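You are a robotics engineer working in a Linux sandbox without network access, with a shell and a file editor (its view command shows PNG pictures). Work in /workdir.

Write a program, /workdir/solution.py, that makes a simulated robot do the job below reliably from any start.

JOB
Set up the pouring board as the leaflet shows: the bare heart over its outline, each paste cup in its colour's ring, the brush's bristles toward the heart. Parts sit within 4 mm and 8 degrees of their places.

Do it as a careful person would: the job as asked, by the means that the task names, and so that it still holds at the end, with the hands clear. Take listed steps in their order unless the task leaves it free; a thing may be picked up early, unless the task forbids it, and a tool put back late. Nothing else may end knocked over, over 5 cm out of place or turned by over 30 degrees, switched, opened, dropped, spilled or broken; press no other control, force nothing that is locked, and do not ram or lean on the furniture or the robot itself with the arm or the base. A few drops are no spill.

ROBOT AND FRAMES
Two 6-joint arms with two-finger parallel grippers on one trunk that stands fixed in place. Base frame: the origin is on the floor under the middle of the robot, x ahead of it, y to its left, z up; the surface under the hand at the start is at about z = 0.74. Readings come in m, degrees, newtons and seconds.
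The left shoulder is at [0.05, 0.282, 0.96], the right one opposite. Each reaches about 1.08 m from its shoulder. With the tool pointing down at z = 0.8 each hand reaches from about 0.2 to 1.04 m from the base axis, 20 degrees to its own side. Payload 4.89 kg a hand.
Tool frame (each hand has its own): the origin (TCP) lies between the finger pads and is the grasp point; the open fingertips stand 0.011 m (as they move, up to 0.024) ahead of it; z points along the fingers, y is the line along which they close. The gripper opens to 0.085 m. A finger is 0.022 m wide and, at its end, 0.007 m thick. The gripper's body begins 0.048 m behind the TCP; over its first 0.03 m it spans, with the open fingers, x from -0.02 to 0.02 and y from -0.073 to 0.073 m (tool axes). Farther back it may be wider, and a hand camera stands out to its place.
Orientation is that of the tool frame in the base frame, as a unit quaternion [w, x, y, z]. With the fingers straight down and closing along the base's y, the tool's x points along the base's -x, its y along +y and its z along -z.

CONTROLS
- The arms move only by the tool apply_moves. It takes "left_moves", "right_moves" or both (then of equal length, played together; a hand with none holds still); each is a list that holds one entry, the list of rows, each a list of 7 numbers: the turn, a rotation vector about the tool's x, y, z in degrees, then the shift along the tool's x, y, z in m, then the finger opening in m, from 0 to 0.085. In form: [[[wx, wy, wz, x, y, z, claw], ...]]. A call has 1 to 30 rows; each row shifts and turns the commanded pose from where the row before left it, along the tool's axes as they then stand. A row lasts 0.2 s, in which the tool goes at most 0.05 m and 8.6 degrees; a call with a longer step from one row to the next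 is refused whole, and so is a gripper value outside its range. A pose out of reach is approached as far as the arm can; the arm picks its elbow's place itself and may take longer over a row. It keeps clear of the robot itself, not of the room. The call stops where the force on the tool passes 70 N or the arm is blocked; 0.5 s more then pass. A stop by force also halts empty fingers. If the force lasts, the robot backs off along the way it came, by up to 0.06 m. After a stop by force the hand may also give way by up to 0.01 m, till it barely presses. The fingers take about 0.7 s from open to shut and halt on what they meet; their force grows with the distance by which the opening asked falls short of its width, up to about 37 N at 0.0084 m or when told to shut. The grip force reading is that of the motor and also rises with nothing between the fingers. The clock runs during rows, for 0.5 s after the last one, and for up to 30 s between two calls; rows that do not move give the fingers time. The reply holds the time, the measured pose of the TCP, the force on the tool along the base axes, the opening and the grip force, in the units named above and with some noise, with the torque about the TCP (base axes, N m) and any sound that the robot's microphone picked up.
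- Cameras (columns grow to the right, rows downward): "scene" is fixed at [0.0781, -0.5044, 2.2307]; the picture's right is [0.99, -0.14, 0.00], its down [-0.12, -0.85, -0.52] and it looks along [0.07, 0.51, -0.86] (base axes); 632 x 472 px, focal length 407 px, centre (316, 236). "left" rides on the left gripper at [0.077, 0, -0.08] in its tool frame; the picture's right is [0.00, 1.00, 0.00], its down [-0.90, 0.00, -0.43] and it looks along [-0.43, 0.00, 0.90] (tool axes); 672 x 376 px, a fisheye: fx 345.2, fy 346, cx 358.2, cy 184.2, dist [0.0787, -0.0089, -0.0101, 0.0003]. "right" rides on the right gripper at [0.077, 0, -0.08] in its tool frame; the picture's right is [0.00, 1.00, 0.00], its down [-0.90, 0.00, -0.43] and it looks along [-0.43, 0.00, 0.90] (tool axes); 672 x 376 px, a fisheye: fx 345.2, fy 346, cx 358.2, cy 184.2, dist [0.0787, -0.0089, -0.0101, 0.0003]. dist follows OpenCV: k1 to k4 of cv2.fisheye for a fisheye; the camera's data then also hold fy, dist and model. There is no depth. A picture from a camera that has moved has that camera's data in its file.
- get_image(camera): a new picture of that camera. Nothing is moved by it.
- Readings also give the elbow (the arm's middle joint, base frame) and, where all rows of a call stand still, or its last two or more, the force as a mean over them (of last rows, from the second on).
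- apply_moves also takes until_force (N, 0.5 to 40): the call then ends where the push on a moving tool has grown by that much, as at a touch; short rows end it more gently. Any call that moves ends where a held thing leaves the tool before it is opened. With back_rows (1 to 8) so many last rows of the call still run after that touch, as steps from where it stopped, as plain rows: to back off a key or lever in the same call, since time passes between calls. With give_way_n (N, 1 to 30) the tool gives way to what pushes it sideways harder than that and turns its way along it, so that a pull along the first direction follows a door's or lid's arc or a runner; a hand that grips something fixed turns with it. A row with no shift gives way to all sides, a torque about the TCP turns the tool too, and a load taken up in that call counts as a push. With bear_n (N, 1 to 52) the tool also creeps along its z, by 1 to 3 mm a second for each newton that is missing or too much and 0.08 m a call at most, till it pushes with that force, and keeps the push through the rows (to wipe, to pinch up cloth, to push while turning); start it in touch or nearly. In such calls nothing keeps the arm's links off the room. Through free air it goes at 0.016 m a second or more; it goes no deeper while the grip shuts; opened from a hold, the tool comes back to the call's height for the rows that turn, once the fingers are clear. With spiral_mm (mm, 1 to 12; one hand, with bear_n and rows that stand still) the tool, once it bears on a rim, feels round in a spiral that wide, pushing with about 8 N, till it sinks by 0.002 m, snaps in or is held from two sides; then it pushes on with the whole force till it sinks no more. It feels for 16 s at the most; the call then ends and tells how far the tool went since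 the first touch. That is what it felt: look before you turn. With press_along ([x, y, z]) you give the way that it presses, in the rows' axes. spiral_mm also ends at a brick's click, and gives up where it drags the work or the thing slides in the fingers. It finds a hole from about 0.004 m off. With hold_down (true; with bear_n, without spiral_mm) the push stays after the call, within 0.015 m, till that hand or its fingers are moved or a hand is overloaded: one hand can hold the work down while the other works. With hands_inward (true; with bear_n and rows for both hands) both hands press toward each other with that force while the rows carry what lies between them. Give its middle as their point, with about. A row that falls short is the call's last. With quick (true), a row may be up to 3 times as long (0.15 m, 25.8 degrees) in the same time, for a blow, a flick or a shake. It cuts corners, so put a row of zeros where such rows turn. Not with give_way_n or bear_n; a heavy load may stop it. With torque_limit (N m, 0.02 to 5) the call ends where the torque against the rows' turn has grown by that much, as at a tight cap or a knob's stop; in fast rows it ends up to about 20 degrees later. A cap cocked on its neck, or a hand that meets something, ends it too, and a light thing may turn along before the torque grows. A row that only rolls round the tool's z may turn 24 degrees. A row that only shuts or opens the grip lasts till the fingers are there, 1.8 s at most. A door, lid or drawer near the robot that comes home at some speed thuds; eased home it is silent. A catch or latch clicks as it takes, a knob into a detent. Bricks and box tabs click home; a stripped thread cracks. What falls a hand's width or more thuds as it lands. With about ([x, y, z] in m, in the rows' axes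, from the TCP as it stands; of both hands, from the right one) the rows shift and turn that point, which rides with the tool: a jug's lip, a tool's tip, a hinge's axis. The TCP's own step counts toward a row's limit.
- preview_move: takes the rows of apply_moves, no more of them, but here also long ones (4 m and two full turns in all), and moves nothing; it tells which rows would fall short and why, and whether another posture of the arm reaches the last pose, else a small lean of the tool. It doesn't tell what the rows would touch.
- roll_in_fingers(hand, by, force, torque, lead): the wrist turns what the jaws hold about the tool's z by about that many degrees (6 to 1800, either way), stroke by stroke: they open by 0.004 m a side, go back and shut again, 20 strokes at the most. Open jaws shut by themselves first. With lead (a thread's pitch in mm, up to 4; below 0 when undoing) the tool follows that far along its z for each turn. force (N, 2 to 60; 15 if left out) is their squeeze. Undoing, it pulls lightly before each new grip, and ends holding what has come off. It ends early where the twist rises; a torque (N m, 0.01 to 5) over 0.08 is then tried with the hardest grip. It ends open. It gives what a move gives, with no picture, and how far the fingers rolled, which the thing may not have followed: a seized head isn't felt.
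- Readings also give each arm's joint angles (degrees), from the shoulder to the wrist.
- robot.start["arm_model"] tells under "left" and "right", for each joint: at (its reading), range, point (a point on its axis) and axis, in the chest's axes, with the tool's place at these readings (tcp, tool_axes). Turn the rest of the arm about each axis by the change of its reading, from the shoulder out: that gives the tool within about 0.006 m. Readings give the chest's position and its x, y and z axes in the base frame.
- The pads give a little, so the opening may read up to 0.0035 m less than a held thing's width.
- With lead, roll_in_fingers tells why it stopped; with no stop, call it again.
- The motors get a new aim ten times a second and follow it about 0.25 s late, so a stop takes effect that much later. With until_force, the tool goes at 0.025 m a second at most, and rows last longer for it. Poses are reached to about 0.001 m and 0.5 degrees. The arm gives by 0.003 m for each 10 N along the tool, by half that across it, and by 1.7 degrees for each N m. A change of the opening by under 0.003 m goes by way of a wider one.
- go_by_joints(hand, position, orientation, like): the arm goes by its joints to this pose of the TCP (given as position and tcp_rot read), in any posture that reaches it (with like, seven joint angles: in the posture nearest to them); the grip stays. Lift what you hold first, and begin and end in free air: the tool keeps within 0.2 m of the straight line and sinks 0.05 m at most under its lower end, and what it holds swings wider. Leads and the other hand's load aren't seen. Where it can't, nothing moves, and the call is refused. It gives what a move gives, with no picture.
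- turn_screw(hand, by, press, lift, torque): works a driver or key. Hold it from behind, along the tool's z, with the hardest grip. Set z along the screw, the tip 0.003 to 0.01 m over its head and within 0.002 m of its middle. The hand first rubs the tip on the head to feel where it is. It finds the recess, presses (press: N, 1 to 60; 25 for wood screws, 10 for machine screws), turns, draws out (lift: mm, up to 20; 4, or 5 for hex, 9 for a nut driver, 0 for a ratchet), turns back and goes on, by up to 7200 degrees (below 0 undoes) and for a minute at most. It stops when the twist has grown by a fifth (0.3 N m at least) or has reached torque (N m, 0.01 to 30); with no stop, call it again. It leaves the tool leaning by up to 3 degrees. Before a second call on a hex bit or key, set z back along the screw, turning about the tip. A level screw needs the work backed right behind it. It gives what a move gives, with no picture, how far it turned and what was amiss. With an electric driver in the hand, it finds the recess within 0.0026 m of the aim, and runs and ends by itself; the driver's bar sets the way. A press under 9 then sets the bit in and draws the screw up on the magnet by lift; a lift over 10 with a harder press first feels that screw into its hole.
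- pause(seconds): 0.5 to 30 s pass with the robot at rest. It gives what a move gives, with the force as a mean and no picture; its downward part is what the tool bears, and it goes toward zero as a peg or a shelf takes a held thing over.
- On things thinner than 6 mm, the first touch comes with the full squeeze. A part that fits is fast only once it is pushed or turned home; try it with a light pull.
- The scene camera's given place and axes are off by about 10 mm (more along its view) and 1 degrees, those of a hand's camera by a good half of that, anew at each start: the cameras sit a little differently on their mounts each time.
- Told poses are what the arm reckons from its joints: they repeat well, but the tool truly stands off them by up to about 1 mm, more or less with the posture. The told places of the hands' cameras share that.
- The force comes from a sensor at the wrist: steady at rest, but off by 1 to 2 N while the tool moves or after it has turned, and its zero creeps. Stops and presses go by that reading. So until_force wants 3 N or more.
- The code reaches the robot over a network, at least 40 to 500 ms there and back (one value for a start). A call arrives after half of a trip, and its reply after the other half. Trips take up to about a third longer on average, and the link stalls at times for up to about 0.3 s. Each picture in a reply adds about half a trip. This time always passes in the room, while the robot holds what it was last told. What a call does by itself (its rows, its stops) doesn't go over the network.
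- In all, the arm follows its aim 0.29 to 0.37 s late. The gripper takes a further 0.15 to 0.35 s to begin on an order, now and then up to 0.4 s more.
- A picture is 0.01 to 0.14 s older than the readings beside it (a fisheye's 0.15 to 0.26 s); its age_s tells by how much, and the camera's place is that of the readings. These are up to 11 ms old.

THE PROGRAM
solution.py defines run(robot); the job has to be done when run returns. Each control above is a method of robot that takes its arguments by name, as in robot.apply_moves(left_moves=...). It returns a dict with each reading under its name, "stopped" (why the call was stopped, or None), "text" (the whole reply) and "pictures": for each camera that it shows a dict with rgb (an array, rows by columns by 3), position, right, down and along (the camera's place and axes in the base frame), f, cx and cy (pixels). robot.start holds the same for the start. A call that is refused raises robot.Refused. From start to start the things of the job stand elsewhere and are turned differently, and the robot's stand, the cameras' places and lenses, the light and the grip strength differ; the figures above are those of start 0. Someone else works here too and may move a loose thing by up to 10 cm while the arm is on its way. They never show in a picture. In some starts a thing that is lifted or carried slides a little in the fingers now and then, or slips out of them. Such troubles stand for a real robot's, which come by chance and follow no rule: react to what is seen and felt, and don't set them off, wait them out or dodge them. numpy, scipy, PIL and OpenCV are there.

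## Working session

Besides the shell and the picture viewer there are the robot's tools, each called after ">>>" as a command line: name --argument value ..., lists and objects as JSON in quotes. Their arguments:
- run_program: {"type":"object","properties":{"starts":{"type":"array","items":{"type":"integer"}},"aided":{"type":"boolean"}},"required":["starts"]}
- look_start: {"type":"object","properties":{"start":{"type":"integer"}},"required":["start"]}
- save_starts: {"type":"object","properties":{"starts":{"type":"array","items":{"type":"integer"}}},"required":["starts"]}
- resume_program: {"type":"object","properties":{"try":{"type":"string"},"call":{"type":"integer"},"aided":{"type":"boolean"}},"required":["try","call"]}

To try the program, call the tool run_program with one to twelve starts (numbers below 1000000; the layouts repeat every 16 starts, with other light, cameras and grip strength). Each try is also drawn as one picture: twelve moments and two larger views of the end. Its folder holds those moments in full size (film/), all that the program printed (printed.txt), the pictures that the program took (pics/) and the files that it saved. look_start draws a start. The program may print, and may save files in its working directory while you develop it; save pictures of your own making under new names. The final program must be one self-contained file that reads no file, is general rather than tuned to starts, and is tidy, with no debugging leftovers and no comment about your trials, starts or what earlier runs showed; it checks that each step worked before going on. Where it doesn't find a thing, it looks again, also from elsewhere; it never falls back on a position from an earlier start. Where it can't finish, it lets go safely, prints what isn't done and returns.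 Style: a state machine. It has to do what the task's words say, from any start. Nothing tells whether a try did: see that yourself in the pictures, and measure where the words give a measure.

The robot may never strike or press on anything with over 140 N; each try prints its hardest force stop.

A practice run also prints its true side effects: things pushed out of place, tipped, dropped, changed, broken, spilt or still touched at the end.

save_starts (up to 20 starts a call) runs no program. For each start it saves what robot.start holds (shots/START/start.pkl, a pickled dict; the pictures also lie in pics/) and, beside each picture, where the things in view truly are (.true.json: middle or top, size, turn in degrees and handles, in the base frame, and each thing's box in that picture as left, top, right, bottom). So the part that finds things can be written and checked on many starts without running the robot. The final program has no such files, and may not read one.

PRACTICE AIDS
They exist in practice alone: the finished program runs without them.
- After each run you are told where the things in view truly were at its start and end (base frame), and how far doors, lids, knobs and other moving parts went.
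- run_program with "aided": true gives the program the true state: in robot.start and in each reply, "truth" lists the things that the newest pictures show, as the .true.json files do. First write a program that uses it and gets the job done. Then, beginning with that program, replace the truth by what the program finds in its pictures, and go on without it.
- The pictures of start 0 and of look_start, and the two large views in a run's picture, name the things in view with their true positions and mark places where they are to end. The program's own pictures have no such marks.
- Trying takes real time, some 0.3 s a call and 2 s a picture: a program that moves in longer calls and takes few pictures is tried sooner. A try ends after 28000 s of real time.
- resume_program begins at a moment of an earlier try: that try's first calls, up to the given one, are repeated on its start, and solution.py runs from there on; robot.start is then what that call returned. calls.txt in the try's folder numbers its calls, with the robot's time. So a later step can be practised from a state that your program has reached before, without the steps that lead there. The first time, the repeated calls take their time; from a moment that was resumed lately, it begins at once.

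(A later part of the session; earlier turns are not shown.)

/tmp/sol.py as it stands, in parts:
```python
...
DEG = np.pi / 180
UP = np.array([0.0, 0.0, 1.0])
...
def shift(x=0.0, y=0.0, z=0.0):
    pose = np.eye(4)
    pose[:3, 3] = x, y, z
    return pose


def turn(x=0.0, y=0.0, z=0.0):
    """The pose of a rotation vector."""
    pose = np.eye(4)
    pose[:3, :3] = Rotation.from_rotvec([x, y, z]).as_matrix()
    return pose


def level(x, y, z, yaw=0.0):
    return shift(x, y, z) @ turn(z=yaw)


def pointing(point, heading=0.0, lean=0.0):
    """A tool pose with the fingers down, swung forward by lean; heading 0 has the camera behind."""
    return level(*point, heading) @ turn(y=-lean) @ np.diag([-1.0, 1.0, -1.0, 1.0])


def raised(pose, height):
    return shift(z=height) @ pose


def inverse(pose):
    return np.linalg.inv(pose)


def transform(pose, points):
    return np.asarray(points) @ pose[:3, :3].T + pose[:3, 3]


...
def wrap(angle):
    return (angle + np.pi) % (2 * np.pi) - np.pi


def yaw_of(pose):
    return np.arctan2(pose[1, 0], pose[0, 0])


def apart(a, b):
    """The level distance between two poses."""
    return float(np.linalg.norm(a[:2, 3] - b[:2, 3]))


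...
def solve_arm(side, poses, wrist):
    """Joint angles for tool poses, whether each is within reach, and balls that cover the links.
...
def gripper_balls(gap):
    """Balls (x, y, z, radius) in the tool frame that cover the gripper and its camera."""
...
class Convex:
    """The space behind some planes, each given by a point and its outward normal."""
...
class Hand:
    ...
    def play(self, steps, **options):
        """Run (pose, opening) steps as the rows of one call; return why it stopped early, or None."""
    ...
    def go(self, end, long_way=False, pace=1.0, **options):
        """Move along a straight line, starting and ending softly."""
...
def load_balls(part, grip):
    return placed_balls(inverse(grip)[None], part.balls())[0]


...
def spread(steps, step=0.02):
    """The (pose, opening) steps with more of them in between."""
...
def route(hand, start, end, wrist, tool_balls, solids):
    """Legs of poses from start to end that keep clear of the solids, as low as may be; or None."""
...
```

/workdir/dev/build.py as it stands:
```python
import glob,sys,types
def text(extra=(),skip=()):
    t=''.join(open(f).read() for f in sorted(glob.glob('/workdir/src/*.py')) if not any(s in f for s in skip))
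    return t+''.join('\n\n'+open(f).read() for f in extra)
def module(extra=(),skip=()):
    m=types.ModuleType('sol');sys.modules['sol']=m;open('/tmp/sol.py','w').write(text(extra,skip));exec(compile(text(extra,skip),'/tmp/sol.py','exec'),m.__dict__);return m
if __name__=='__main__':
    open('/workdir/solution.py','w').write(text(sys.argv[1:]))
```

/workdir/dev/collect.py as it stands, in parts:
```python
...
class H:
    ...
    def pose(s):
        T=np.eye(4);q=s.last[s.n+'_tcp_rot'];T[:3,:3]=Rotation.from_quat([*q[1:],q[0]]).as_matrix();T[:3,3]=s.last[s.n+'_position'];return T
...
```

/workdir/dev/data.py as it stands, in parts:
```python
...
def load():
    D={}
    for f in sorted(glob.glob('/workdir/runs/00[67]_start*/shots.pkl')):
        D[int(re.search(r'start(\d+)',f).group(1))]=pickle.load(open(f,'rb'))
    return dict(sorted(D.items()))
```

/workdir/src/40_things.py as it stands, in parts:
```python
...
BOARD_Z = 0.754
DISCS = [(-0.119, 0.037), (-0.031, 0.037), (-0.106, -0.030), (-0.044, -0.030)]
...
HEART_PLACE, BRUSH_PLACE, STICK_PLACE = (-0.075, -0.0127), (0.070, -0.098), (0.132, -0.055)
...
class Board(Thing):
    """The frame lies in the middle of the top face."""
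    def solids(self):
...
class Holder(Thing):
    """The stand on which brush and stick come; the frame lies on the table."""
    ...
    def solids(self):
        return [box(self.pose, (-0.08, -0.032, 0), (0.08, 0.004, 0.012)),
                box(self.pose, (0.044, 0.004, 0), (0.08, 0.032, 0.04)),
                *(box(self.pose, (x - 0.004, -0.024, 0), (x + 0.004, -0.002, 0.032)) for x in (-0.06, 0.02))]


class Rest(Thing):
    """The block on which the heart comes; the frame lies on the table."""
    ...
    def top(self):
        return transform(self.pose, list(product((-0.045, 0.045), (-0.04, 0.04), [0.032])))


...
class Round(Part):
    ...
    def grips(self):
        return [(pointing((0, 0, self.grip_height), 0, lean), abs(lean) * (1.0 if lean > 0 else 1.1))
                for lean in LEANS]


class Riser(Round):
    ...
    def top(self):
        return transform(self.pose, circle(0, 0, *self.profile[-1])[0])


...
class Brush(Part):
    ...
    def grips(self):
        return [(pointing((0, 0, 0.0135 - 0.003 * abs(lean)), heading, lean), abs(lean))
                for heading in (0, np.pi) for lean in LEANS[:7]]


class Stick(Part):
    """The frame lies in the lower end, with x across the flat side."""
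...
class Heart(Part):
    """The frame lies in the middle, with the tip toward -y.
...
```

>>> run_program --starts '[17,19,22,25,26]' --aided true

```text
start 17: the program ran to its end; ended at 487 s after 228 calls; force stops 0; side effects: none; picture: runs/009_start17/film.png
truly, at the start (base frame, m): pouring board middle [0.775, 0.11, 0.761], turned -90.0 degrees; small riser cup middle [0.558, 0.041, 0.76], turned -86.0 degrees; small riser cup middle [0.619, -0.218, 0.76], turned -65.0 degrees; small riser cup middle [0.862, -0.254, 0.76], turned -49.0 degrees; small riser cup middle [0.668, -0.107, 0.76], turned -81.0 degrees; bare plywood heart middle [0.813, 0.426, 0.775], turned -88.0 degrees; red paste cup middle [0.538, -0.189, 0.768], turned -180.0 degrees; gold paste cup middle [0.732, -0.273, 0.768], turned 87.0 degrees; silver paste cup middle [0.802, -0.158, 0.768], turned 78.0 degrees; alcohol dropper middle [1.014, -0.27, 0.789], turned 156.0 degrees; dabbing brush middle [0.537, 0.3, 0.768], turned -56.0 degrees; upright stir stick middle [0.61, 0.247, 0.809], turned -56.0 degrees; brush holder middle [0.559, 0.29, 0.76], turned -56.0 degrees; purple heart paperweight middle [0.673, -0.455, 0.748], turned -80.0 degrees; pink mailer left inner wall middle [0.695, -0.549, 0.741], turned to -0.0 degrees (shut 90.0, open 0.0); pendant box middle [0.795, -0.455, 0.748], turned -97.0 degrees
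truly, at the end (base frame, m): pouring board middle [0.775, 0.11, 0.761], turned -90.0 degrees; small riser cup middle [0.812, 0.229, 0.774], turned -60.0 degrees; small riser cup middle [0.813, 0.141, 0.774], turned -30.0 degrees; small riser cup middle [0.745, 0.215, 0.774], turned -15.0 degrees; small riser cup middle [0.745, 0.154, 0.774], turned -60.0 degrees; bare plywood heart middle [0.838, 0.429, 0.775], turned -97.0 degrees; red paste cup middle [0.85, 0.048, 0.782], turned -148.0 degrees; gold paste cup middle [0.85, -0.023, 0.782], turned 75.0 degrees; silver paste cup middle [0.778, 0.048, 0.782], turned 89.0 degrees; alcohol dropper middle [0.778, -0.021, 0.803], turned -180.0 degrees; dabbing brush middle [0.677, 0.041, 0.77], turned -90.0 degrees; upright stir stick middle [0.72, -0.025, 0.811], turned -90.0 degrees; pink mailer left front ear middle [0.616, -0.623, 0.741], turned to -0.0 degrees (shut 90.0, open 0.0); purple heart paperweight middle [0.673, -0.455, 0.748], turned -80.0 degrees; brush holder middle [0.559, 0.29, 0.76], turned -56.0 degrees; pink mailer left inner wall middle [0.695, -0.549, 0.741], turned to -0.0 degrees (shut 90.0, open 0.0)
truly, parts that move: pink mailer left inner wall turns from 90 (shut) to 0 (open) degrees: -0 at the start, -0 to -0 on the way, -0 at the end; pink mailer left front ear turns from 90 (shut) to 0 (open) degrees: -0 at the start, -0 to -0 on the way, -0 at the end; pink mailer left wall top turns from 90 (shut) to 0 (open) degrees: -0 at the start, -0 to -0 on the way, -0 at the end; pink mailer left lid wing turns from 90 (shut) to 0 (open) degrees: 0 at the start, 0 to 0 on the way, 0 at the end
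30 0
riser l t 80.5 lean 0 w 1 [-0.1 -0.8  0. ] 0.26 gap 0.0459 0.0459 32.3 [0.4 1.1 1.2] [0.7 0.6 0.9] ([0.619, -0.219, 0.791], -65.0, 1)
   down stopped in row 10 [0.3 0.  0.4] 0.33 [-0.3  0.2  0.9] 0.0459
   off [ 1. -0. 20.] 60 0
riser r t 125.2 lean 15 w 1 [0.2 0.3 0. ] 0.34 gap 0.0465 0.0465 38.4 [ 0.1 -1.1 -0.5] [-0.1 -0.9 -1.2] ([0.863, -0.254, 0.791], -49.0, 1)
   down stopped in row 10 [-0.3  0.5  0.1] 0.23 [0.4 0.1 0.6] 0.0465
   off [ 0. -1. 20.] 75 0
riser l t 173.9 lean 0 w 1 [-0.1  0.2 -0.9] 0.35 gap 0.0456 0.0456 38.8 [0.4 1.5 1. ] [0.7 1.3 1.3] ([0.668, -0.106, 0.789], -81.0, 1)
   down stopped in row 10 [-0.4  0.4 -0.8] 0.19 [ 0.2 -0.6  0.6] 0.0456
   off [ 0.  0. 20.] 30 0
entry None [-3.9 -2.1 -1.5]
inhand [ -9.5  37.8 -42.7] -12.1 0 28.1 pitches [36, 28, 22, 30]
heart l t 215.1 lean 0 w 1 [-0.1  0.5  0.3] 0.37 gap 0.0 0.0 28.1 [-4.1 -1.9 -1.2] [-3.7 -2.  -0.7] ([0.838, 0.429, 0.775], -97.0, 0)
inhand [-248.    84.1   -5.7] -9.0 0 22.1
   down None [ 0.1  0.4 -0.3] 0.22 [-4.1 -1.5 -0.8] 0.0
exit None [-3.5 -2.7 -1.7]
   off [ 76. 244. -22.] -7 0
silver r t 262.8 lean 0 w 1 [ 0.3  0.3 -0.1] 0.47 gap 0.0542 0.0542 30.7 [0.7 0.3 0.2] [ 0.5  0.4 -1.2] ([0.802, -0.158, 0.797], 77.0, 1)
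   down stopped in row 10 [ 0.2 -0.2 -0.7] 0.30 [0.1 0.3 0.3] 0.0542
   off [ 0.  0. 28.] 179 0
gold r t 293.9 lean 0 w 1 [ 0.1 -0.7 -0. ] 0.48 gap 0.0542 0.0542 30.8 [ 0.4 -0.1 -0.3] [ 0.2  0.  -1.2] ([0.732, -0.273, 0.798], 87.0, 0)
   down stopped in row 10 [ 0.2  0.2 -0.3] 0.17 [-0.1  0.1  0.5] 0.0542
   off [-0. -1. 28.] 165 0
red l t 339.5 lean 0 w 1 [ 0.   0.3 -0.3] 0.26 gap 0.0542 0.0542 30.2 [ 0.6 -0.1  0.9] [ 0.9 -0.6 -0.1] ([0.537, -0.188, 0.798], -180.0, 1)
   down stopped in row 10 [-0.3  0.1 -0.9] 0.51 [-0.8 -0.3  0.6] 0.0542
   off [-0. -0. 28.] -58 0
dropper r t 384.9 lean 15 w 1 [ 0.3  0.4 -0.7] 0.28 gap 0.0325 0.0325 30.4 [-0.6  0.7  0.1] [-0.7  1.  -0.4] ([1.014, -0.269, 0.817], 156.0, 1)
   down stopped in row 10 [-0.5 -0.5 -1. ] 0.43 [0.  0.2 0.2] 0.0325
   off [ 0.  1. 49.] -90 0
brush l t 426.6 lean 0 w 1 [-0.1  0.3 -0.5] 0.13 gap 0.0071 0.0071 39.0 [-0.1 -0.1  0. ] [0.2 0.  0.3] ([0.537, 0.3, 0.797], -56.0, 18)
   down stopped in row 10 [-0.2 -0.4 -0.3] 0.20 [-1.4 -0.6  0.4] 0.0071
   off [0. 1. 0.] 0 18
stick l t 459.0 lean 0 w 1 [-0.1 -0.1  0.5] 0.37 gap 0.0019 0.0019 32.6 [-0.8 -1.9 -0.5] [-0.7 -1.1 -1.5] ([0.61, 0.247, 0.852], -56.0, 3)
   down stopped in row 10 [ 0.1  0.9 -1.8] 0.40 [-0.3 -0.1 -0.3] 0.0019
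   off [-0. -3. 57.] 0 4

start 19: the program ran to its end; ended at 464 s after 220 calls; force stops 0; side effects: none; picture: runs/009_start19/film.png
truly, at the start (base frame, m): pouring board middle [0.46, 0.214, 0.761], turned 164.0 degrees; small riser cup middle [0.512, -0.172, 0.76], turned 77.0 degrees; small riser cup middle [0.5, -0.017, 0.76], turned -79.0 degrees; small riser cup middle [0.903, -0.066, 0.76], turned 113.0 degrees; small riser cup middle [0.791, -0.059, 0.76], turned -142.0 degrees; bare plywood heart middle [0.664, 0.535, 0.775], turned -87.0 degrees; red paste cup middle [0.652, -0.016, 0.768], turned -108.0 degrees; gold paste cup middle [0.599, -0.119, 0.768], turned -167.0 degrees; silver paste cup middle [0.759, -0.148, 0.768], turned -69.0 degrees; alcohol dropper middle [0.683, -0.178, 0.789], turned -167.0 degrees; dabbing brush middle [0.506, 0.509, 0.768], turned -98.0 degrees; upright stir stick middle [0.525, 0.421, 0.809], turned -98.0 degrees; pendant box middle [0.645, -0.355, 0.748], turned -97.0 degrees; purple heart paperweight middle [0.523, -0.355, 0.748], turned -80.0 degrees; pouring leaflet middle [0.882, 0.217, 0.873], turned -93.0 degrees; pink mailer left inner wall middle [0.545, -0.449, 0.741], turned to -0.0 degrees (shut 90.0, open 0.0)
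truly, at the end (base frame, m): pouring board middle [0.46, 0.214, 0.761], turned 164.0 degrees; small riser cup middle [0.565, 0.146, 0.774], turned 104.0 degrees; small riser cup middle [0.478, 0.17, 0.774], turned -61.0 degrees; small riser cup middle [0.571, 0.214, 0.774], turned 150.0 degrees; small riser cup middle [0.512, 0.231, 0.774], turned -159.0 degrees; bare plywood heart middle [0.511, 0.203, 0.797], turned 147.0 degrees; red paste cup middle [0.381, 0.159, 0.782], turned -75.0 degrees; gold paste cup middle [0.313, 0.178, 0.782], turned -135.0 degrees; silver paste cup middle [0.809, -0.183, 0.768], turned -70.0 degrees; alcohol dropper middle [0.332, 0.247, 0.803], turned -122.0 degrees; dabbing brush middle [0.419, 0.327, 0.77], turned 164.0 degrees; upright stir stick middle [0.345, 0.304, 0.811], turned 164.0 degrees; pink mailer left front ear middle [0.466, -0.523, 0.741], turned to -0.0 degrees (shut 90.0, open 0.0); brush holder middle [0.516, 0.487, 0.76], turned -99.0 degrees; pink mailer front wall middle [0.465, -0.63, 0.741], turned to 0.0 degrees (shut 90.0, open 0.0); pink mailer left outer wall middle [0.545, -0.513, 0.741], turned to -0.0 degrees (shut 90.0, open 0.0)
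truly, parts that move: pink mailer left inner wall turns from 90 (shut) to 0 (open) degrees: -0 at the start, -0 to -0 on the way, -0 at the end; pink mailer left front ear turns from 90 (shut) to 0 (open) degrees: -0 at the start, -0 to -0 on the way, -0 at the end; pink mailer front wall turns from 90 (shut) to 0 (open) degrees: 0 at the start, 0 to 0 on the way, 0 at the end; pink mailer left outer wall turns from 90 (shut) to 0 (open) degrees: -0 at the start, -0 to -0 on the way, -0 at the end; pink mailer left wall top turns from 90 (shut) to 0 (open) degrees: -0 at the start, -0 to -0 on the way, -0 at the end; pink mailer back wall turns from 90 (shut) to 0 (open) degrees: -0 at the start, -0 to -0 on the way, -0 at the end; pink mailer right outer wall turns from 90 (shut) to 0 (open) degrees: -0 at the start, -0 to -0 on the way, -0 at the end
.7 lean 0 w 1 [-0.3  0.  -0.1] 0.35 gap 0.0458 0.0458 22.1 [ 0.4 -1.  -0.7] [-0.6 -0.9 -0.9] ([0.5, -0.017, 0.791], -79.0, 1)
   down stopped in row 10 [0.1 0.1 0.1] 0.24 [ 0.5 -0.1  0.6] 0.0458
   off [ 0. -1. 20.] -225 0
riser r t 118.1 lean 15 w 1 [-0.3  0.6  0.4] 0.43 gap 0.0451 0.0451 26.4 [-1.  -0.8  1.2] [-1.2  0.6 -0.1] ([0.903, -0.066, 0.791], 113.0, 1)
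   down stopped in row 10 [-0.5  0.   0.2] 0.22 [0.  0.5 1.6] 0.0448
   off [ 1.  0. 20.] -14 0
riser r t 152.1 lean 0 w 1 [-0.2  0.6  0.1] 0.23 gap 0.0444 0.0444 26.5 [ 1.2  0.4 -0.2] [ 0.6  0.9 -1. ] ([0.791, -0.059, 0.79], -142.0, 1)
   down stopped in row 10 [-0.3 -0.1  0.2] 0.18 [0.9 0.5 0.3] 0.0444
   off [ 0. -1. 20.] -315 0
entry None [-0.2  2.1 -0.8]
inhand [ 9.1  2.4 -0.1] -1.1 22 21.9 pitches [42, 22, 22, 30]
heart l t 202.3 lean 0 w 1 [0.2 0.2 0.1] 0.38 gap 0.0066 0.0066 26.8 [ 0.3  2.3 -1.1] [-0.6  2.8 -2. ] ([0.67, 0.522, 0.82], -90.0, 22)
inhand [11.3  6.7 -0.8] 2.0 23 22.3
   down None [-0.7  0.4  0. ] 0.34 [-0.2  1.2 -0.5] 0.0066
exit None [ 0.   1.8 -0.3]
   off [-27.   3.  -0.] -9 0
silver r t 254.7 lean 0 w 1 [-2.4 -0.9 -7.1] 1.40 gap 0.0522 0.0473 0.5 [-1.   3.2  5.9] [-0.5  1.7  1.9] ([0.789, -0.172, 0.774], -72.0, 33)
   down None [-0.1 -0.6  3.1] 0.54 [ 0.1 -0.4  0.2] 0.0465
   off [ 409. -411.   14.] -234 0
gold r t 290.9 lean 0 w 1 [-0.2  0.  -0. ] 0.48 gap 0.0542 0.0542 26.4 [ 1.5 -2.1  0.5] [ 1.7 -1.5 -3. ] ([0.598, -0.12, 0.798], -166.0, 1)
   down stopped in row 10 [-0.5  0.2 -0.3] 0.17 [ 0.  -0.5  0. ] 0.0542
   off [ 1. -0. 28.] -299 0
red r t 323.5 lean 0 w 1 [-0.2 -0.4 -0.4] 0.26 gap 0.0542 0.0542 26.6 [-0.1  0.  -0.8] [ 0.2 -0.4 -1.7] ([0.652, -0.016, 0.798], -107.0, 0)
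   down stopped in row 10 [-0.9  0.1 -0.3] 0.35 [-0.2 -0.2  0.4] 0.0542
   off [ 1.  0. 28.] -239 0
dropper r t 356.0 lean 0 w 1 [-0.4  0.   0.7] 0.58 gap 0.0325 0.0325 26.8 [-0.5 -0.6 -0.7] [-0.4 -0.9 -1.9] ([0.683, -0.178, 0.819], -168.0, 1)
   down stopped in row 10 [0.3 0.1 0.3] 0.14 [-0.2  0.  -0.6] 0.0325
   off [-0. -1. 49.] -286 0
brush l t 400.5 lean 0 w 1 [-0.3 -0.3 -0.7] 0.33 gap 0.0073 0.0073 26.9 [0.4 2.8 0.1] [ 0.4  2.3 -0.2] ([0.506, 0.509, 0.798], -98.0, 5)
   down stopped in row 10 [-0.1  0.2  0.3] 0.15 [-1.2  1.   0.4] 0.0073
   off [-1. -0.  0.] 0 18
stick l t 436.5 lean -15 w 1 [ 0.5  0.1 -0.4] 0.36 gap 0.0021 0.0021 21.1 [0.  2.  0.6] [-0.4  1.  -0.1] ([0.525, 0.421, 0.851], -98.0, 3)
   down stopped in row 10 [0.3 0.2 0.1] 0.29 [-0.5  0.9  0.5] 0.0021
   off [-3.  1. 57.] 0 5

start 22: the program ran to its end; ended at 544 s after 229 calls; force stops 0; side effects: none; picture: runs/009_start22/film.png
truly, at the start (base frame, m): pouring board middle [0.73, 0.109, 0.761], turned -91.0 degrees; small riser cup middle [0.53, 0.097, 0.76], turned -122.0 degrees; small riser cup middle [0.738, -0.213, 0.76], turned 13.0 degrees; small riser cup middle [0.823, -0.155, 0.76], turned -127.0 degrees; small riser cup middle [0.697, -0.123, 0.76], turned -141.0 degrees; bare plywood heart middle [0.752, 0.404, 0.775], turned -88.0 degrees; red paste cup middle [0.459, -0.071, 0.768], turned 131.0 degrees; gold paste cup middle [0.764, -0.302, 0.768], turned -125.0 degrees; silver paste cup middle [0.575, -0.156, 0.768], turned 83.0 degrees; alcohol dropper middle [0.919, -0.148, 0.789], turned -140.0 degrees; dabbing brush middle [0.531, 0.426, 0.768], turned -101.0 degrees; upright stir stick middle [0.547, 0.337, 0.809], turned -101.0 degrees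; brush holder middle [0.54, 0.404, 0.76], turned -101.0 degrees; purple heart paperweight middle [0.623, -0.455, 0.748], turned -80.0 degrees; pendant box middle [0.745, -0.455, 0.748], turned -97.0 degrees; board rest middle [0.757, 0.405, 0.756], turned -96.0 degrees
truly, at the end (base frame, m): pouring board middle [0.73, 0.109, 0.761], turned -91.0 degrees; small riser cup middle [0.769, 0.14, 0.774], turned 29.0 degrees; small riser cup middle [0.702, 0.215, 0.774], turned -106.0 degrees; small riser cup middle [0.7, 0.154, 0.774], turned -121.0 degrees; bare plywood heart middle [0.755, 0.18, 0.797], turned -87.0 degrees; red paste cup middle [0.804, 0.046, 0.782], turned 150.0 degrees; gold paste cup middle [0.802, -0.025, 0.782], turned -106.0 degrees; silver paste cup middle [0.731, 0.046, 0.782], turned 104.0 degrees; alcohol dropper middle [0.731, -0.024, 0.803], turned -136.0 degrees; dabbing brush middle [0.631, 0.041, 0.77], turned -91.0 degrees; upright stir stick middle [0.673, -0.025, 0.811], turned -91.0 degrees; brush holder middle [0.541, 0.404, 0.76], turned -101.0 degrees; pink mailer left front ear middle [0.566, -0.623, 0.741], turned to -0.0 degrees (shut 90.0, open 0.0); purple heart paperweight middle [0.623, -0.455, 0.748], turned -80.0 degrees; pink mailer left inner wall middle [0.645, -0.549, 0.741], turned to -0.0 degrees (shut 90.0, open 0.0); pink mailer left wall top middle [0.645, -0.58, 0.741], turned to -0.0 degrees (shut 90.0, open 0.0)
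truly, parts that move: pink mailer left front ear turns from 90 (shut) to 0 (open) degrees: -0 at the start, -0 to -0 on the way, -0 at the end; pink mailer left inner wall turns from 90 (shut) to 0 (open) degrees: -0 at the start, -0 to -0 on the way, -0 at the end; pink mailer left wall top turns from 90 (shut) to 0 (open) degrees: -0 at the start, -0 to -0 on the way, -0 at the end; pink mailer left back ear turns from 90 (shut) to 0 (open) degrees: 0 at the start, 0 to 0 on the way, 0 at the end
 0
riser l t 86.4 lean 15 w 1 [-0.2  0.2 -0.1] 0.38 gap 0.0464 0.0464 25.6 [ 0.1 -1.5 -1.8] [ 0.  -1.3 -2.6] ([0.738, -0.213, 0.79], 12.0, 1)
   down stopped in row 10 [ 0.   0.2 -0.2] 0.31 [ 0.3 -0.5  1.3] 0.0464
   off [ 0.  1. 20.] 119 0
riser r t 134.6 lean 15 w 1 [ 0.1 -0.8 -0.1] 0.19 gap 0.0454 0.0454 30.6 [-0.2 -0.6 -0.2] [-0.1 -1.  -0.5] ([0.824, -0.155, 0.79], -127.0, 1)
   down stopped in row 10 [0.3 0.8 0.4] 0.35 [ 0.  -0.3  0.5] 0.0454
   off [ 0. -1. 20.] -15 0
riser r t 176.2 lean 0 w 1 [0.7 0.4 0.4] 0.46 gap 0.0454 0.0454 24.4 [0.1 2.1 1.1] [0.2 2.4 1. ] ([0.697, -0.123, 0.79], -141.0, 1)
   down stopped in row 10 [0.5 0.2 0.1] 0.40 [0.1 0.2 0.6] 0.0454
   off [-1.  0. 20.] -30 0
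entry None [ 0.3 -3.4 -6.2]
inhand [ 0.4  4.4 -0. ] 0.8 22 22.1 pitches [30, 22, 22, 30]
heart l t 236.9 lean 0 w 1 [ 0.3  0.4 -0.2] 0.12 gap 0.0067 0.0067 31.0 [ 0.5 -3.6 -5.7] [ 0.8 -3.8 -6.8] ([0.761, 0.401, 0.82], -89.0, 22)
inhand [ 1.   4.5 -0.7] 0.7 22 21.9
   down None [-0.2  0.  -0.8] 0.28 [ 0.8 -3.8 -6.4] 0.0067
exit None [-0.2 -4.1 -5.7]
   off [36. -4. -0.] 4 0
silver l t 277.7 lean 0 w 1 [-0.4 -0.6 -0.2] 0.25 gap 0.0538 0.0538 29.8 [-1.8 -2.7  0. ] [-2.1 -3.4 -0.9] ([0.574, -0.157, 0.798], 83.0, 0)
   down stopped in row 10 [-0.1 -0.3 -0.4] 0.21 [0.3 1.  0.3] 0.0538
   off [-1. -1. 28.] 195 0
gold r t 326.5 lean 0 w 1 [-0.6 -0.1 -0.1] 0.47 gap 0.0544 0.0544 30.1 [-0.2 -1.3  1.2] [-0.4 -0.9 -2.7] ([0.763, -0.303, 0.798], -125.0, 1)
   down stopped in row 10 [-0.2 -0.6 -0.7] 0.16 [-0.4  0.6 -0.8] 0.0544
   off [-1. -1. 28.] -15 0
red l t 376.1 lean 0 w 1 [ 0.1 -0.3  1. ] 0.56 gap 0.0544 0.0544 30.1 [0.9 3.9 1.2] [1.5 3.3 0. ] ([0.459, -0.071, 0.799], 132.0, 1)
   down stopped in row 10 [ 0.  -0.3  0.2] 0.62 [0.2 0.3 0.8] 0.0544
   off [ 0.  0. 28.] 241 0
dropper r t 427.4 lean 15 w 1 [ 0.3 -0.5  0.3] 0.16 gap 0.0326 0.0326 30.2 [-0.3  0.1  0. ] [-0.3  0.1 -1.1] ([0.92, -0.149, 0.819], -140.0, 0)
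   down stopped in row 10 [-0.2 -0.1 -0.1] 0.53 [ 0.  -0.2 -0.1] 0.0326
   off [ 0. -1. 49.] -45 0
brush l t 474.1 lean 0 w 1 [ 0.   0.  -0.4] 0.45 gap 0.007 0.007 30.7 [ 0.2 -2.6 -1.8] [-0.4 -3.3 -2.7] ([0.531, 0.426, 0.797], -101.0, 20)
   down stopped in row 10 [-0.1  0.1 -0.2] 0.29 [ 0.6  0.1 -0.5] 0.007
   off [0. 0. 0.] 0 18
stick l t 512.4 lean 0 w 1 [-0.1  0.6 -0.3] 0.31 gap 0.0019 0.0019 24.2 [ 0.5 -0.2 -0.6] [ 0.1 -0.6 -1. ] ([0.547, 0.338, 0.85], -101.0, 3)
   down stopped in row 10 [-0.3  0.3 -0.2] 0.38 [-0.2  0.1  0.8] 0.0019
   off [ 0. -3. 57.] 0 5

start 25: the program ran to its end; ended at 416 s after 222 calls; force stops 0; side effects: none; picture: runs/009_start25/film.png
truly, at the start (base frame, m): pouring board middle [0.775, 0.16, 0.761], turned -90.0 degrees; small riser cup middle [0.577, 0.111, 0.76], turned -171.0 degrees; small riser cup middle [0.559, -0.031, 0.76], turned 158.0 degrees; small riser cup middle [0.583, -0.154, 0.76], turned -95.0 degrees; small riser cup middle [0.904, -0.102, 0.76], turned 125.0 degrees; bare plywood heart middle [0.821, 0.469, 0.775], turned -80.0 degrees; red paste cup middle [0.787, -0.117, 0.768], turned -126.0 degrees; gold paste cup middle [0.703, -0.184, 0.768], turned -180.0 degrees; silver paste cup middle [1.078, -0.16, 0.768], turned -143.0 degrees; alcohol dropper middle [0.812, -0.207, 0.789], turned -20.0 degrees; dabbing brush middle [0.52, 0.366, 0.768], turned -78.0 degrees; upright stir stick middle [0.569, 0.29, 0.809], turned -78.0 degrees; purple heart paperweight middle [0.673, -0.405, 0.748], turned -80.0 degrees; pink mailer left inner wall middle [0.695, -0.499, 0.741], turned to -0.0 degrees (shut 90.0, open 0.0); pendant box middle [0.795, -0.405, 0.748], turned -97.0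 degrees; brush holder middle [0.537, 0.349, 0.76], turned -78.0 degrees
truly, at the end (base frame, m): pouring board middle [0.775, 0.16, 0.761], turned -90.0 degrees; small riser cup middle [0.811, 0.279, 0.774], turned -150.0 degrees; small riser cup middle [0.813, 0.192, 0.774], turned 177.0 degrees; small riser cup middle [0.747, 0.266, 0.774], turned -60.0 degrees; small riser cup middle [0.894, -0.176, 0.76], turned 125.0 degrees; bare plywood heart middle [0.702, 0.203, 0.778], turned -93.0 degrees; red paste cup middle [0.813, -0.06, 0.768], turned -127.0 degrees; gold paste cup middle [0.851, 0.028, 0.782], turned -164.0 degrees; silver paste cup middle [0.779, 0.098, 0.782], turned -105.0 degrees; alcohol dropper middle [0.778, 0.028, 0.803], turned 0.0 degrees; dabbing brush middle [0.677, 0.09, 0.77], turned -90.0 degrees; upright stir stick middle [0.72, 0.024, 0.811], turned -90.0 degrees; pink mailer left front ear middle [0.616, -0.573, 0.741], turned to -0.0 degrees (shut 90.0, open 0.0); brush holder middle [0.537, 0.349, 0.76], turned -78.0 degrees; pink mailer front wall middle [0.615, -0.68, 0.741], turned to 0.0 degrees (shut 90.0, open 0.0); purple heart paperweight middle [0.673, -0.405, 0.748], turned -80.0 degrees
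truly, parts that move: pink mailer left inner wall turns from 90 (shut) to 0 (open) degrees: -0 at the start, -0 to -0 on the way, -0 at the end; pink mailer left front ear turns from 90 (shut) to 0 (open) degrees: -0 at the start, -0 to -0 on the way, -0 at the end; pink mailer front wall turns from 90 (shut) to 0 (open) degrees: 0 at the start, 0 to 0 on the way, 0 at the end; pink mailer left wall top turns from 90 (shut) to 0 (open) degrees: -0 at the start, -0 to -0 on the way, -0 at the end; pink mailer left lid wing turns from 90 (shut) to 0 (open) degrees: 0 at the start, 0 to 0 on the way, 0 at the end; pink mailer left outer wall turns from 90 (shut) to 0 (open) degrees: -0 at the start, -0 to -0 on the way, -0 at the end; pink mailer left back ear turns from 90 (shut) to 0 (open) degrees: 0 at the start, 0 to 0 on the way, 0 at the end
 0.2 -0.4  0. ] ([0.584, -0.155, 0.791], -95.0, 1)
   down stopped in row 10 [-0.4  0.4  0.2] 0.16 [-0.2 -0.2  0.3] 0.046
   off [ 1. -1. 20.] 30 0
riser r t 136.9 lean 15 w 1 [-0.3  0.   0.1] 0.37 gap 0.0371 0.0371 0.0 [ 0.7 -0.2  0.4] [ 0.2  0.3 -0.1] ([0.894, -0.176, 0.76], 125.0, 0)
   down None [-0.3  0.   3.1] 0.43 [0.3 0.5 0.1] 0.0371
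   off [ 1. 61. 20.] 30 0
entry None [ 0.4 -0.7 -2.6]
inhand [ 7.7  1.8 -1.3] -0.5 23 22.1 pitches [42, 22, 22, 24]
heart l t 186.7 lean 0 w 1 [ 0.2  0.4 -0.4] 0.21 gap 0.0066 0.0066 8.4 [ 0.6 -0.9 -2.1] [ 0.8 -0.3 -2.8] ([0.828, 0.458, 0.819], -82.0, 23)
inhand [ 7.5  1.7 -1.3] -0.7 22 21.8
   down None [ 0.1  0.  -0.1] 0.21 [ 1.1 -0.3 -1.8] 0.0066
exit None [ 0.7 -0.3 -1.7]
   off [-59. -32. -19.] -4 19
silver r t 226.2 lean 54 w 1 [0.4 0.  1. ] 0.32 gap 0.0542 0.0542 29.7 [ 1.6 -0.3 -1.5] [ 1.6 -0.3 -3. ] ([1.079, -0.16, 0.799], -144.0, 0)
   down stopped in row 10 [-0.5  0.3  0.3] 0.16 [-0.3  0.1  1.1] 0.0542
   off [ 1.  0. 28.] -15 0
gold l t 268.1 lean 0 w 1 [ 0.2 -0.4  0.3] 0.11 gap 0.0542 0.0542 29.8 [0.8 1.1 0.8] [0.2 0.8 0.1] ([0.703, -0.184, 0.798], -179.0, 0)
   down stopped in row 10 [-0.1  0.  -0.2] 0.38 [-0.1  0.1  0.5] 0.0542
   off [ 1. -0. 28.] -74 0
red l t 294.3 lean 15 w 1 [-0.1 -0.3  0. ] 0.31 gap 0.0538 0.0538 29.0 [ 0.9  0.2 -0.6] [ 0.5  0.5 -1.6] ([0.787, -0.117, 0.799], -126.0, 0)
STOP stopped in row 10 (left hand): the held thing left the tool; the commanded pose is now the measured one [0.8444 0.078  0.8867] 0.046 0002, 0.96]
chest axes: [[1.0, 0.0004, 0.0001], [-0.0004, 1.0, 0.0002], [-0.0001, -0.0002, 1.0]]
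stopped in row 10 (left hand): the held thing left the tool; the commanded pose is now the measured one
   down None [-0.2 -0.2  1.8] 0.36 [-0.2  0.2  0. ] 0.046
   off [ -37. -158.   14.] -37 0
dropper r t 329.8 lean 0 w 1 [-0.1 -0.2 -0.2] 0.36 gap 0.0324 0.0324 29.4 [-1.4  1.5 -0.5] [-1.4  1.9 -1.6] ([0.812, -0.207, 0.818], -19.0, 0)
   down stopped in row 10 [ 0.3  0.3 -0.5] 0.18 [-0.3  0.   0.1] 0.0324
   off [ 0.  0. 49.] 90 0
brush l t 365.7 lean 0 w 1 [-0.2 -0.4  0.4] 0.45 gap 0.007 0.007 29.4 [-0.3  0.2  1. ] [-0.3  0.1  0.3] ([0.52, 0.366, 0.799], -78.0, 19)
   down stopped in row 10 [-0.2  0.3  0.3] 0.20 [-0.4  0.3  0.3] 0.007
   off [0. 0. 0.] 0 18
stick l t 393.8 lean 0 w 1 [-0.2 -0.1  0.3] 0.09 gap 0.002 0.002 24.1 [-0.4 -0.4 -0.3] [-0.3 -0.2 -0.7] ([0.569, 0.29, 0.851], -77.0, 2)
   down stopped in row 10 [0.3 0.3 0.1] 0.18 [-0.1 -0.1  0.4] 0.002
   off [-0. -4. 57.] 0 5

start 26: the program ran to its end; ended at 401 s after 222 calls; force stops 0; side effects: none; picture: runs/009_start26/film.png
truly, at the start (base frame, m): pouring board middle [0.725, 0.06, 0.761], turned -90.0 degrees; small riser cup middle [0.533, -0.028, 0.76], turned -155.0 degrees; small riser cup middle [0.559, -0.195, 0.76], turned -102.0 degrees; small riser cup middle [0.677, -0.277, 0.76], turned 79.0 degrees; small riser cup middle [1.019, -0.279, 0.76], turned 141.0 degrees; bare plywood heart middle [0.827, 0.386, 0.775], turned -71.0 degrees; red paste cup middle [0.796, -0.174, 0.768], turned 51.0 degrees; gold paste cup middle [0.582, -0.338, 0.768], turned -74.0 degrees; silver paste cup middle [0.69, -0.163, 0.768], turned 121.0 degrees; alcohol dropper middle [0.759, -0.269, 0.789], turned 5.0 degrees; dabbing brush middle [0.597, 0.39, 0.768], turned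 -85.0 degrees; upright stir stick middle [0.637, 0.309, 0.809], turned -85.0 degrees; brush holder middle [0.612, 0.372, 0.76], turned -85.0 degrees; purple heart paperweight middle [0.623, -0.505, 0.748], turned -80.0 degrees; pink mailer left inner wall middle [0.645, -0.599, 0.741], turned to -0.0 degrees (shut 90.0, open 0.0); pendant box middle [0.745, -0.505, 0.748], turned -97.0 degrees
truly, at the end (base frame, m): pouring board middle [0.725, 0.06, 0.761], turned -90.0 degrees; small riser cup middle [0.76, 0.18, 0.774], turned -135.0 degrees; small riser cup middle [0.762, 0.091, 0.774], turned -75.0 degrees; small riser cup middle [0.695, 0.165, 0.774], turned 104.0 degrees; small riser cup middle [0.696, 0.104, 0.774], turned -105.0 degrees; bare plywood heart middle [0.822, 0.412, 0.775], turned -68.0 degrees; red paste cup middle [0.8, -0.002, 0.782], turned 45.0 degrees; gold paste cup middle [0.8, -0.072, 0.782], turned -45.0 degrees; silver paste cup middle [0.728, -0.002, 0.782], turned 136.0 degrees; alcohol dropper middle [0.729, -0.072, 0.803], turned 15.0 degrees; dabbing brush middle [0.627, -0.01, 0.77], turned -90.0 degrees; upright stir stick middle [0.67, -0.075, 0.811], turned -90.0 degrees; purple heart paperweight middle [0.623, -0.505, 0.748], turned -80.0 degrees; pink mailer left front ear middle [0.566, -0.673, 0.741], turned to -0.0 degrees (shut 90.0, open 0.0); brush holder middle [0.613, 0.372, 0.76], turned -85.0 degrees; pink mailer left inner wall middle [0.645, -0.599, 0.741], turned to -0.0 degrees (shut 90.0, open 0.0)
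truly, parts that move: pink mailer left inner wall turns from 90 (shut) to 0 (open) degrees: -0 at the start, -0 to -0 on the way, -0 at the end; pink mailer left front ear turns from 90 (shut) to 0 (open) degrees: -0 at the start, -0 to -0 on the way, -0 at the end; pink mailer left wall top turns from 90 (shut) to 0 (open) degrees: -0 at the start, -0 to -0 on the way, -0 at the end; pink mailer left outer wall turns from 90 (shut) to 0 (open) degrees: -0 at the start, -0 to -0 on the way, -0 at the end
. 20.] -45 0
riser l t 70.1 lean 0 w 1 [ 0.1 -0.4 -0.1] 0.58 gap 0.0459 0.0459 23.1 [-0.7  0.1  0.5] [ 0.1  0.4 -0.4] ([0.559, -0.195, 0.791], -102.0, 2)
   down stopped in row 10 [-0.5 -0.4  0. ] 0.43 [-0.3 -0.6  0. ] 0.0459
   off [ 0.  0. 20.] 15 0
riser r t 109.7 lean 0 w 1 [0.1 0.  0.1] 0.27 gap 0.0439 0.0439 22.3 [ 0.7 -0.7 -1.9] [ 0.7 -0.7 -2.6] ([0.677, -0.278, 0.789], 79.0, 0)
   down stopped in row 10 [-0.1 -0.3 -0.8] 0.55 [0.2 0.4 0.4] 0.0439
   off [ 0. -1. 20.] 194 0
riser r t 140.5 lean 15 w 1 [-0.3  0.8  0.5] 0.38 gap 0.0452 0.0452 22.5 [-1.3  1.   3. ] [-1.5  0.7  2.7] ([1.019, -0.279, 0.791], 141.0, 1)
   down stopped in row 10 [0.  0.2 0.6] 0.11 [ 0.3 -0.2  0.7] 0.0452
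   off [ 1.  0. 20.] -15 0
entry None [-0.8  1.6 -2.1]
inhand [-38.8   6.8 -32.9] 1.2 0 27.7 pitches [42, 28, 16, 36]
heart l t 190.1 lean 0 w 1 [ 0.2  0.3 -1. ] 0.37 gap 0.0 0.0 18.9 [-0.4  1.3 -1.8] [-0.4  1.2 -1.4] ([0.822, 0.412, 0.775], -68.0, 0)
inhand [-280.2  110.5   14.6] 21.7 0 15.9
   down None [-0.3  0.1  0.2] 0.18 [-0.9  1.1 -1.5] 0.0
exit None [ 0.2  1.2 -1.6]
   off [110. 277. -22.] 22 0
silver l t 222.8 lean 0 w 1 [-0.4 -0.4  0.4] 0.15 gap 0.0545 0.0545 22.5 [-0.9 -0.1  2.2] [-0.9  0.  -1.4] ([0.69, -0.164, 0.798], 122.0, 0)
   down stopped in row 10 [-0.2 -0.2  0.1] 0.25 [0.1 0.9 0.6] 0.0545
   off [ 0.  0. 28.] 226 0
gold r t 259.1 lean 0 w 1 [0.2 0.7 0. ] 0.22 gap 0.0545 0.0545 22.4 [-0.7  1.5  7.3] [-0.3  1.2  2.9] ([0.582, -0.338, 0.797], -74.0, 0)
   down stopped in row 10 [-0.4  0.4  0. ] 0.36 [0.1 0.2 0.2] 0.0545
   off [ 0. -0. 28.] 45 0
red r t 285.3 lean 0 w 1 [-0.3  0.1  0.1] 0.24 gap 0.0545 0.0545 22.0 [-0.5 -0.1  0.3] [-0.4  0.6 -1. ] ([0.796, -0.174, 0.798], 51.0, 1)
   down stopped in row 10 [ 0.  -0.2 -0.5] 0.27 [0.  0.4 0.8] 0.0545
   off [ 0. -0. 28.] 135 0
dropper r t 311.5 lean 0 w 1 [0.3 0.3 0.2] 0.45 gap 0.0323 0.0323 22.6 [-0.4  0.6  0.9] [-0.6  0.6 -0.4] ([0.76, -0.269, 0.819], 5.0, 0)
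   down stopped in row 10 [ 0. -0.  0.] 0.29 [-0.4  0.5  0.4] 0.0323
   off [ 1.  0. 49.] 105 0
brush l t 347.4 lean 0 w 1 [-0.3 -0.6 -0.2] 0.53 gap 0.0073 0.0073 22.9 [-0.6 -0.5 -0.2] [-0.1 -0.4 -0.8] ([0.597, 0.39, 0.798], -85.0, 18)
   down stopped in row 10 [-0.1 -0.2 -0.1] 0.08 [0.1 0.1 0.3] 0.0073
   off [0. 0. 0.] 0 18
stick l t 375.7 lean 0 w 1 [-0.2  0.5 -0.4] 0.26 gap 0.002 0.002 17.2 [ 0.6 -0.1 -0.5] [0.3 0.  0.2] ([0.637, 0.31, 0.851], -84.0, 2)
   down stopped in row 10 [-0.2 -0.1  0.1] 0.20 [ 0.9 -0.8  0.9] 0.002
   off [ 0. -3. 57.] 0 5
```

```bash
cd /workdir; grep -H MOVED runs/009*/printed.txt; python - <<'E'
import pickle
for s,tag,k in ((19,'silver',0),(25,'riser',3),(25,'red',0)):
    o=pickle.load(open(f'runs/009_start{s}/shots.pkl','rb'))
    i=[i for i,v in enumerate(o) if v['tag']=='hover '+tag][k]
    for v in o[i:i+4]: print(s,i,v['tag'],v['pose'][:3,3].round(3),[(t['centre'],t['tilt']) for t in v['truth'] if tag in t['name']])
E
sed -n '1,4p;70,76p' runs/009_start22/calls.txt | cut -c1-150; grep -n "" runs/009_start22/calls.txt | sed -n '86,100p' | cut -c1-80; ls runs/009_start22 runs/009_start22/film
```

```text
19 27 hover silver [ 0.759 -0.147  0.867] [([0.759, -0.148, 0.768], 0)]
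19 27 held silver [ 0.759 -0.148  0.822] [([0.789, -0.172, 0.774], 33)]
19 27 over silver [0.399 0.228 0.836] [([0.809, -0.183, 0.768], 0)]
19 27 placed silver [0.4   0.228 0.881] [([0.809, -0.183, 0.768], 0)]
25 18 hover riser [ 0.886 -0.108  0.85 ] [([0.811, 0.279, 0.774], 0), ([0.811, 0.191, 0.774], 0), ([0.746, 0.265, 0.774], 0), ([0.904, -0.102, 0.76], 0)]
25 18 held riser [ 0.904 -0.102  0.808] [([0.811, 0.279, 0.774], 0), ([0.811, 0.191, 0.774], 0), ([0.746, 0.265, 0.774], 0), ([0.894, -0.176, 0.76], 0)]
25 18 over riser [0.745 0.204 0.822] [([0.811, 0.279, 0.774], 0), ([0.811, 0.191, 0.774], 0), ([0.746, 0.265, 0.774], 0), ([0.894, -0.176, 0.76], 0)]
25 18 placed riser [0.731 0.189 0.864] [([0.811, 0.279, 0.774], 0), ([0.811, 0.191, 0.774], 0), ([0.746, 0.265, 0.774], 0), ([0.894, -0.176, 0.76], 0)]
25 35 hover red [ 0.779 -0.1    0.864] [([0.787, -0.117, 0.768], 0)]
25 35 held red [ 0.787 -0.117  0.822] [([0.787, -0.117, 0.799], 0)]
25 35 over red [0.844 0.078 0.887] [([0.813, -0.06, 0.768], 0)]
25 35 placed red [0.836 0.111 0.878] [([0.813, -0.06, 0.768], 0)]
1 3.4 s apply_moves
2 4.0 s get_image
3 8.1 s apply_moves
4 8.5 s get_image
70 162.7 s apply_moves
71 166.9 s apply_moves
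72 168.6 s apply_moves
73 169.0 s get_image
74 171.8 s apply_moves
75 174.1 s apply_moves
76 176.2 s apply_moves
86:86 195.2 s get_image
87:87 202.0 s apply_moves
88:88 208.1 s apply_moves
89:89 209.7 s apply_moves
90:90 211.8 s apply_moves
91:91 216.6 s apply_moves
92:92 221.4 s apply_moves
93:93 224.2 s apply_moves
94:94 224.7 s get_image
95:95 227.6 s apply_moves
96:96 228.1 s get_image
97:97 232.9 s apply_moves
98:98 234.9 s apply_moves
99:99 236.9 s apply_moves
100:100 237.4 s get_image
runs/009_start22:
calls.txt
film
film.png
pics
printed.txt
shots.pkl
solution.py

runs/009_start22/film:
00_0s.png
01_26s.png
02_52s.png
03_79s.png
04_110s.png
05_142s.png
06_179s.png
07_228s.png
08_284s.png
09_356s.png
10_441s.png
11_544s.png
```

```bash
cd /workdir && cat > dev/hx.py <<'E'
import pickle
def run(robot):
    LOG=open('log.txt','w')
    def log(*a): print(*a,file=LOG,flush=True)
    h=Hand(robot,'left');R=Hand(robot,'right')
    def truth():
        r=robot.get_image(camera='scene')['truth']
        if not any('plywood' in t['name'] for t in r): r=r+robot.get_image(camera='left')['truth']
        t=[t for t in r if 'plywood' in t['name']][0];return t,[t['centre'] for t in r if 'riser' in t['name']]
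    B=level(0.73,0.109,BOARD_Z,-91*DEG);board=Board('b');board.pose=B
    risers=[Riser('r') for _ in DISCS]
    for r,d in zip(risers,DISCS): r.pose=B@shift(*d)
    rest=Rest('rest');rest.pose=level(0.757,0.405,0.74,-96*DEG)
    holder=Holder('h');holder.pose=level(0.54,0.404,0.74,-101*DEG);stick=Stick('s');stick.pose=holder.pose@Holder.STICK
    heart=Heart('h',risers+[rest]);start=level(0.752,0.404,0.7755,-88*DEG);heart.pose=start;goal=B@shift(*HEART_PLACE,0.0435)
    sol=[Convex(np.eye(4),[((0,0,0.74),UP)])]+[s for o in [board,rest,holder,stick]+risers for s in o.solids()]
    def travel(T,balls,sol):
        for P,lw in route(h,h.pose,T,1,balls,sol):
            if np.abs(P-h.pose).max()>0.002 or lw: h.go(P,lw)
    R.go(raised(R.pose,0.15));R.go(pointing((0.42,-0.52,1.08)))
    S=0.028
    def jams(pose,grip,tilt,entry):
        flat=pose@grip;top=level(*flat[:3,3]+0.0035*UP,np.arctan2(flat[1,2],flat[0,2]))@shift(x=0.0242)
        tops=np.vstack([t.top() for t in heart.bearers if apart(t.pose,pose)<0.1]);arm=transform(inverse(top),tops)[:,0].max()
        out=[]
        for k in np.linspace(0,1,7):
            th=k*tilt;de=(1-k)*entry;g=S*np.sin(de)+0.007*np.cos(de)
            out.append((top@shift(arm,0,-0.007)@turn(y=th)@shift(-arm,0,0.007)@turn(y=de)@shift(z=0.0035-g/2)@inverse(top)@flat,g))
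        return out
    def rel(t,X): return ((np.array(t['centre'])-X[:3,3])@X[:3,:3]*1000).round(1),round(wrap(t['yaw']*DEG-yaw_of(X))/DEG,1),t['tilt']
    G=heart.grips();nrm=np.array([np.degrees(np.arctan2(-g[1,2],-g[0,2])) for g,_ in G])
    for n,(t1,e1),(t2,e2),dst,cmd in TESTS:
        dst={'goal':goal,'start':start}[dst]
        for k in np.argsort(abs(nrm-n))[:2]:
            grip=G[k][0]@shift(z=S-0.0242)
            a=jams(heart.pose,grip,t1*DEG,e1*DEG);b=jams(dst,grip,t2*DEG,e2*DEG)
            if solve_arm('left',np.array([p for p,_ in a+b]),1)[1].all(): break
        else: log('unreachable',n);continue
        h.grip(a[0][1]+0.01);out=a[0][0]@shift(z=-0.036)
        travel(raised(out,0.08),gripper_balls(h.opening),sol+heart.solids());h.go(out,pace=.5);h.go(a[0][0],pace=.3)
        f0=h.force;h.grip(0.0 if cmd else a[0][1]-0.004);g1=h.gap;f1=h.force-f0
        h.play([(p,0.0) for p,_ in spread(a,0.006)[1:]+a[-1:]]);g2=h.gap
        h.go(raised(a[-1][0],0.03),pace=.4)
        t,_=truth();X=h.pose@inverse(grip);r=rel(t,X)
        log('take',n,t1,e1,'jam',round(a[0][1],4),g1,f1.round(1),g2,h.gap,h.reply['left_finger_force'],r)
        if h.gap<0.003: heart.pose=level(*t['centre'],t['yaw']*DEG);continue
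        Y=X@level(r[0][0]/1000,r[0][1]/1000,0,r[1]*DEG);g=inverse(Y)@h.pose
        b=jams(dst,g,t2*DEG,e2*DEG)
        travel(raised(b[-1][0],0.03),np.vstack([gripper_balls(0.007),load_balls(heart,g)]),sol)
        t,_=truth();r=rel(t,h.pose@inverse(g))
        h.go(b[-1][0],pace=.3);f0=h.force
        h.play([(p,0.0) for p,_ in spread(b[::-1],0.004)[1:]+b[:1]]);g1=h.gap;f1=h.force-f0
        t,_=truth();r1=rel(t,dst)
        h.grip(b[0][1]+0.01);out=b[0][0]@shift(z=-0.036);h.go(out,pace=.3);h.go(raised(out,0.1))
        t,rs=truth()
        log('  leave',t2,e2,'inhand',r,'jam',round(b[0][1],4),g1,f1.round(1),'squeezed',r1,'FINAL',rel(t,dst),[round(1000*min(np.linalg.norm(np.array(c[:2])-q.pose[:2,3]) for q in risers),1) for c in rs])
        heart.pose=level(*t['centre'],t['yaw']*DEG)
TESTS=[(-120,(22,30),(22,30),'goal',1),(-120,(22,36),(22,36),'goal',1),(-120,(22,30),(22,30),'start',1),(-146,(22,42),(22,30),'goal',1),(-157,(22,42),(22,42),'goal',1),(-157,(22,36),(16,24),'goal',1),(-34,(22,30),(22,30),'goal',1),(-90,(28,36),(28,36),'goal',1),(-60,(28,42),(28,42),'goal',1)]
E
python dev/build.py dev/hx.py
```

```text
(no output)
```

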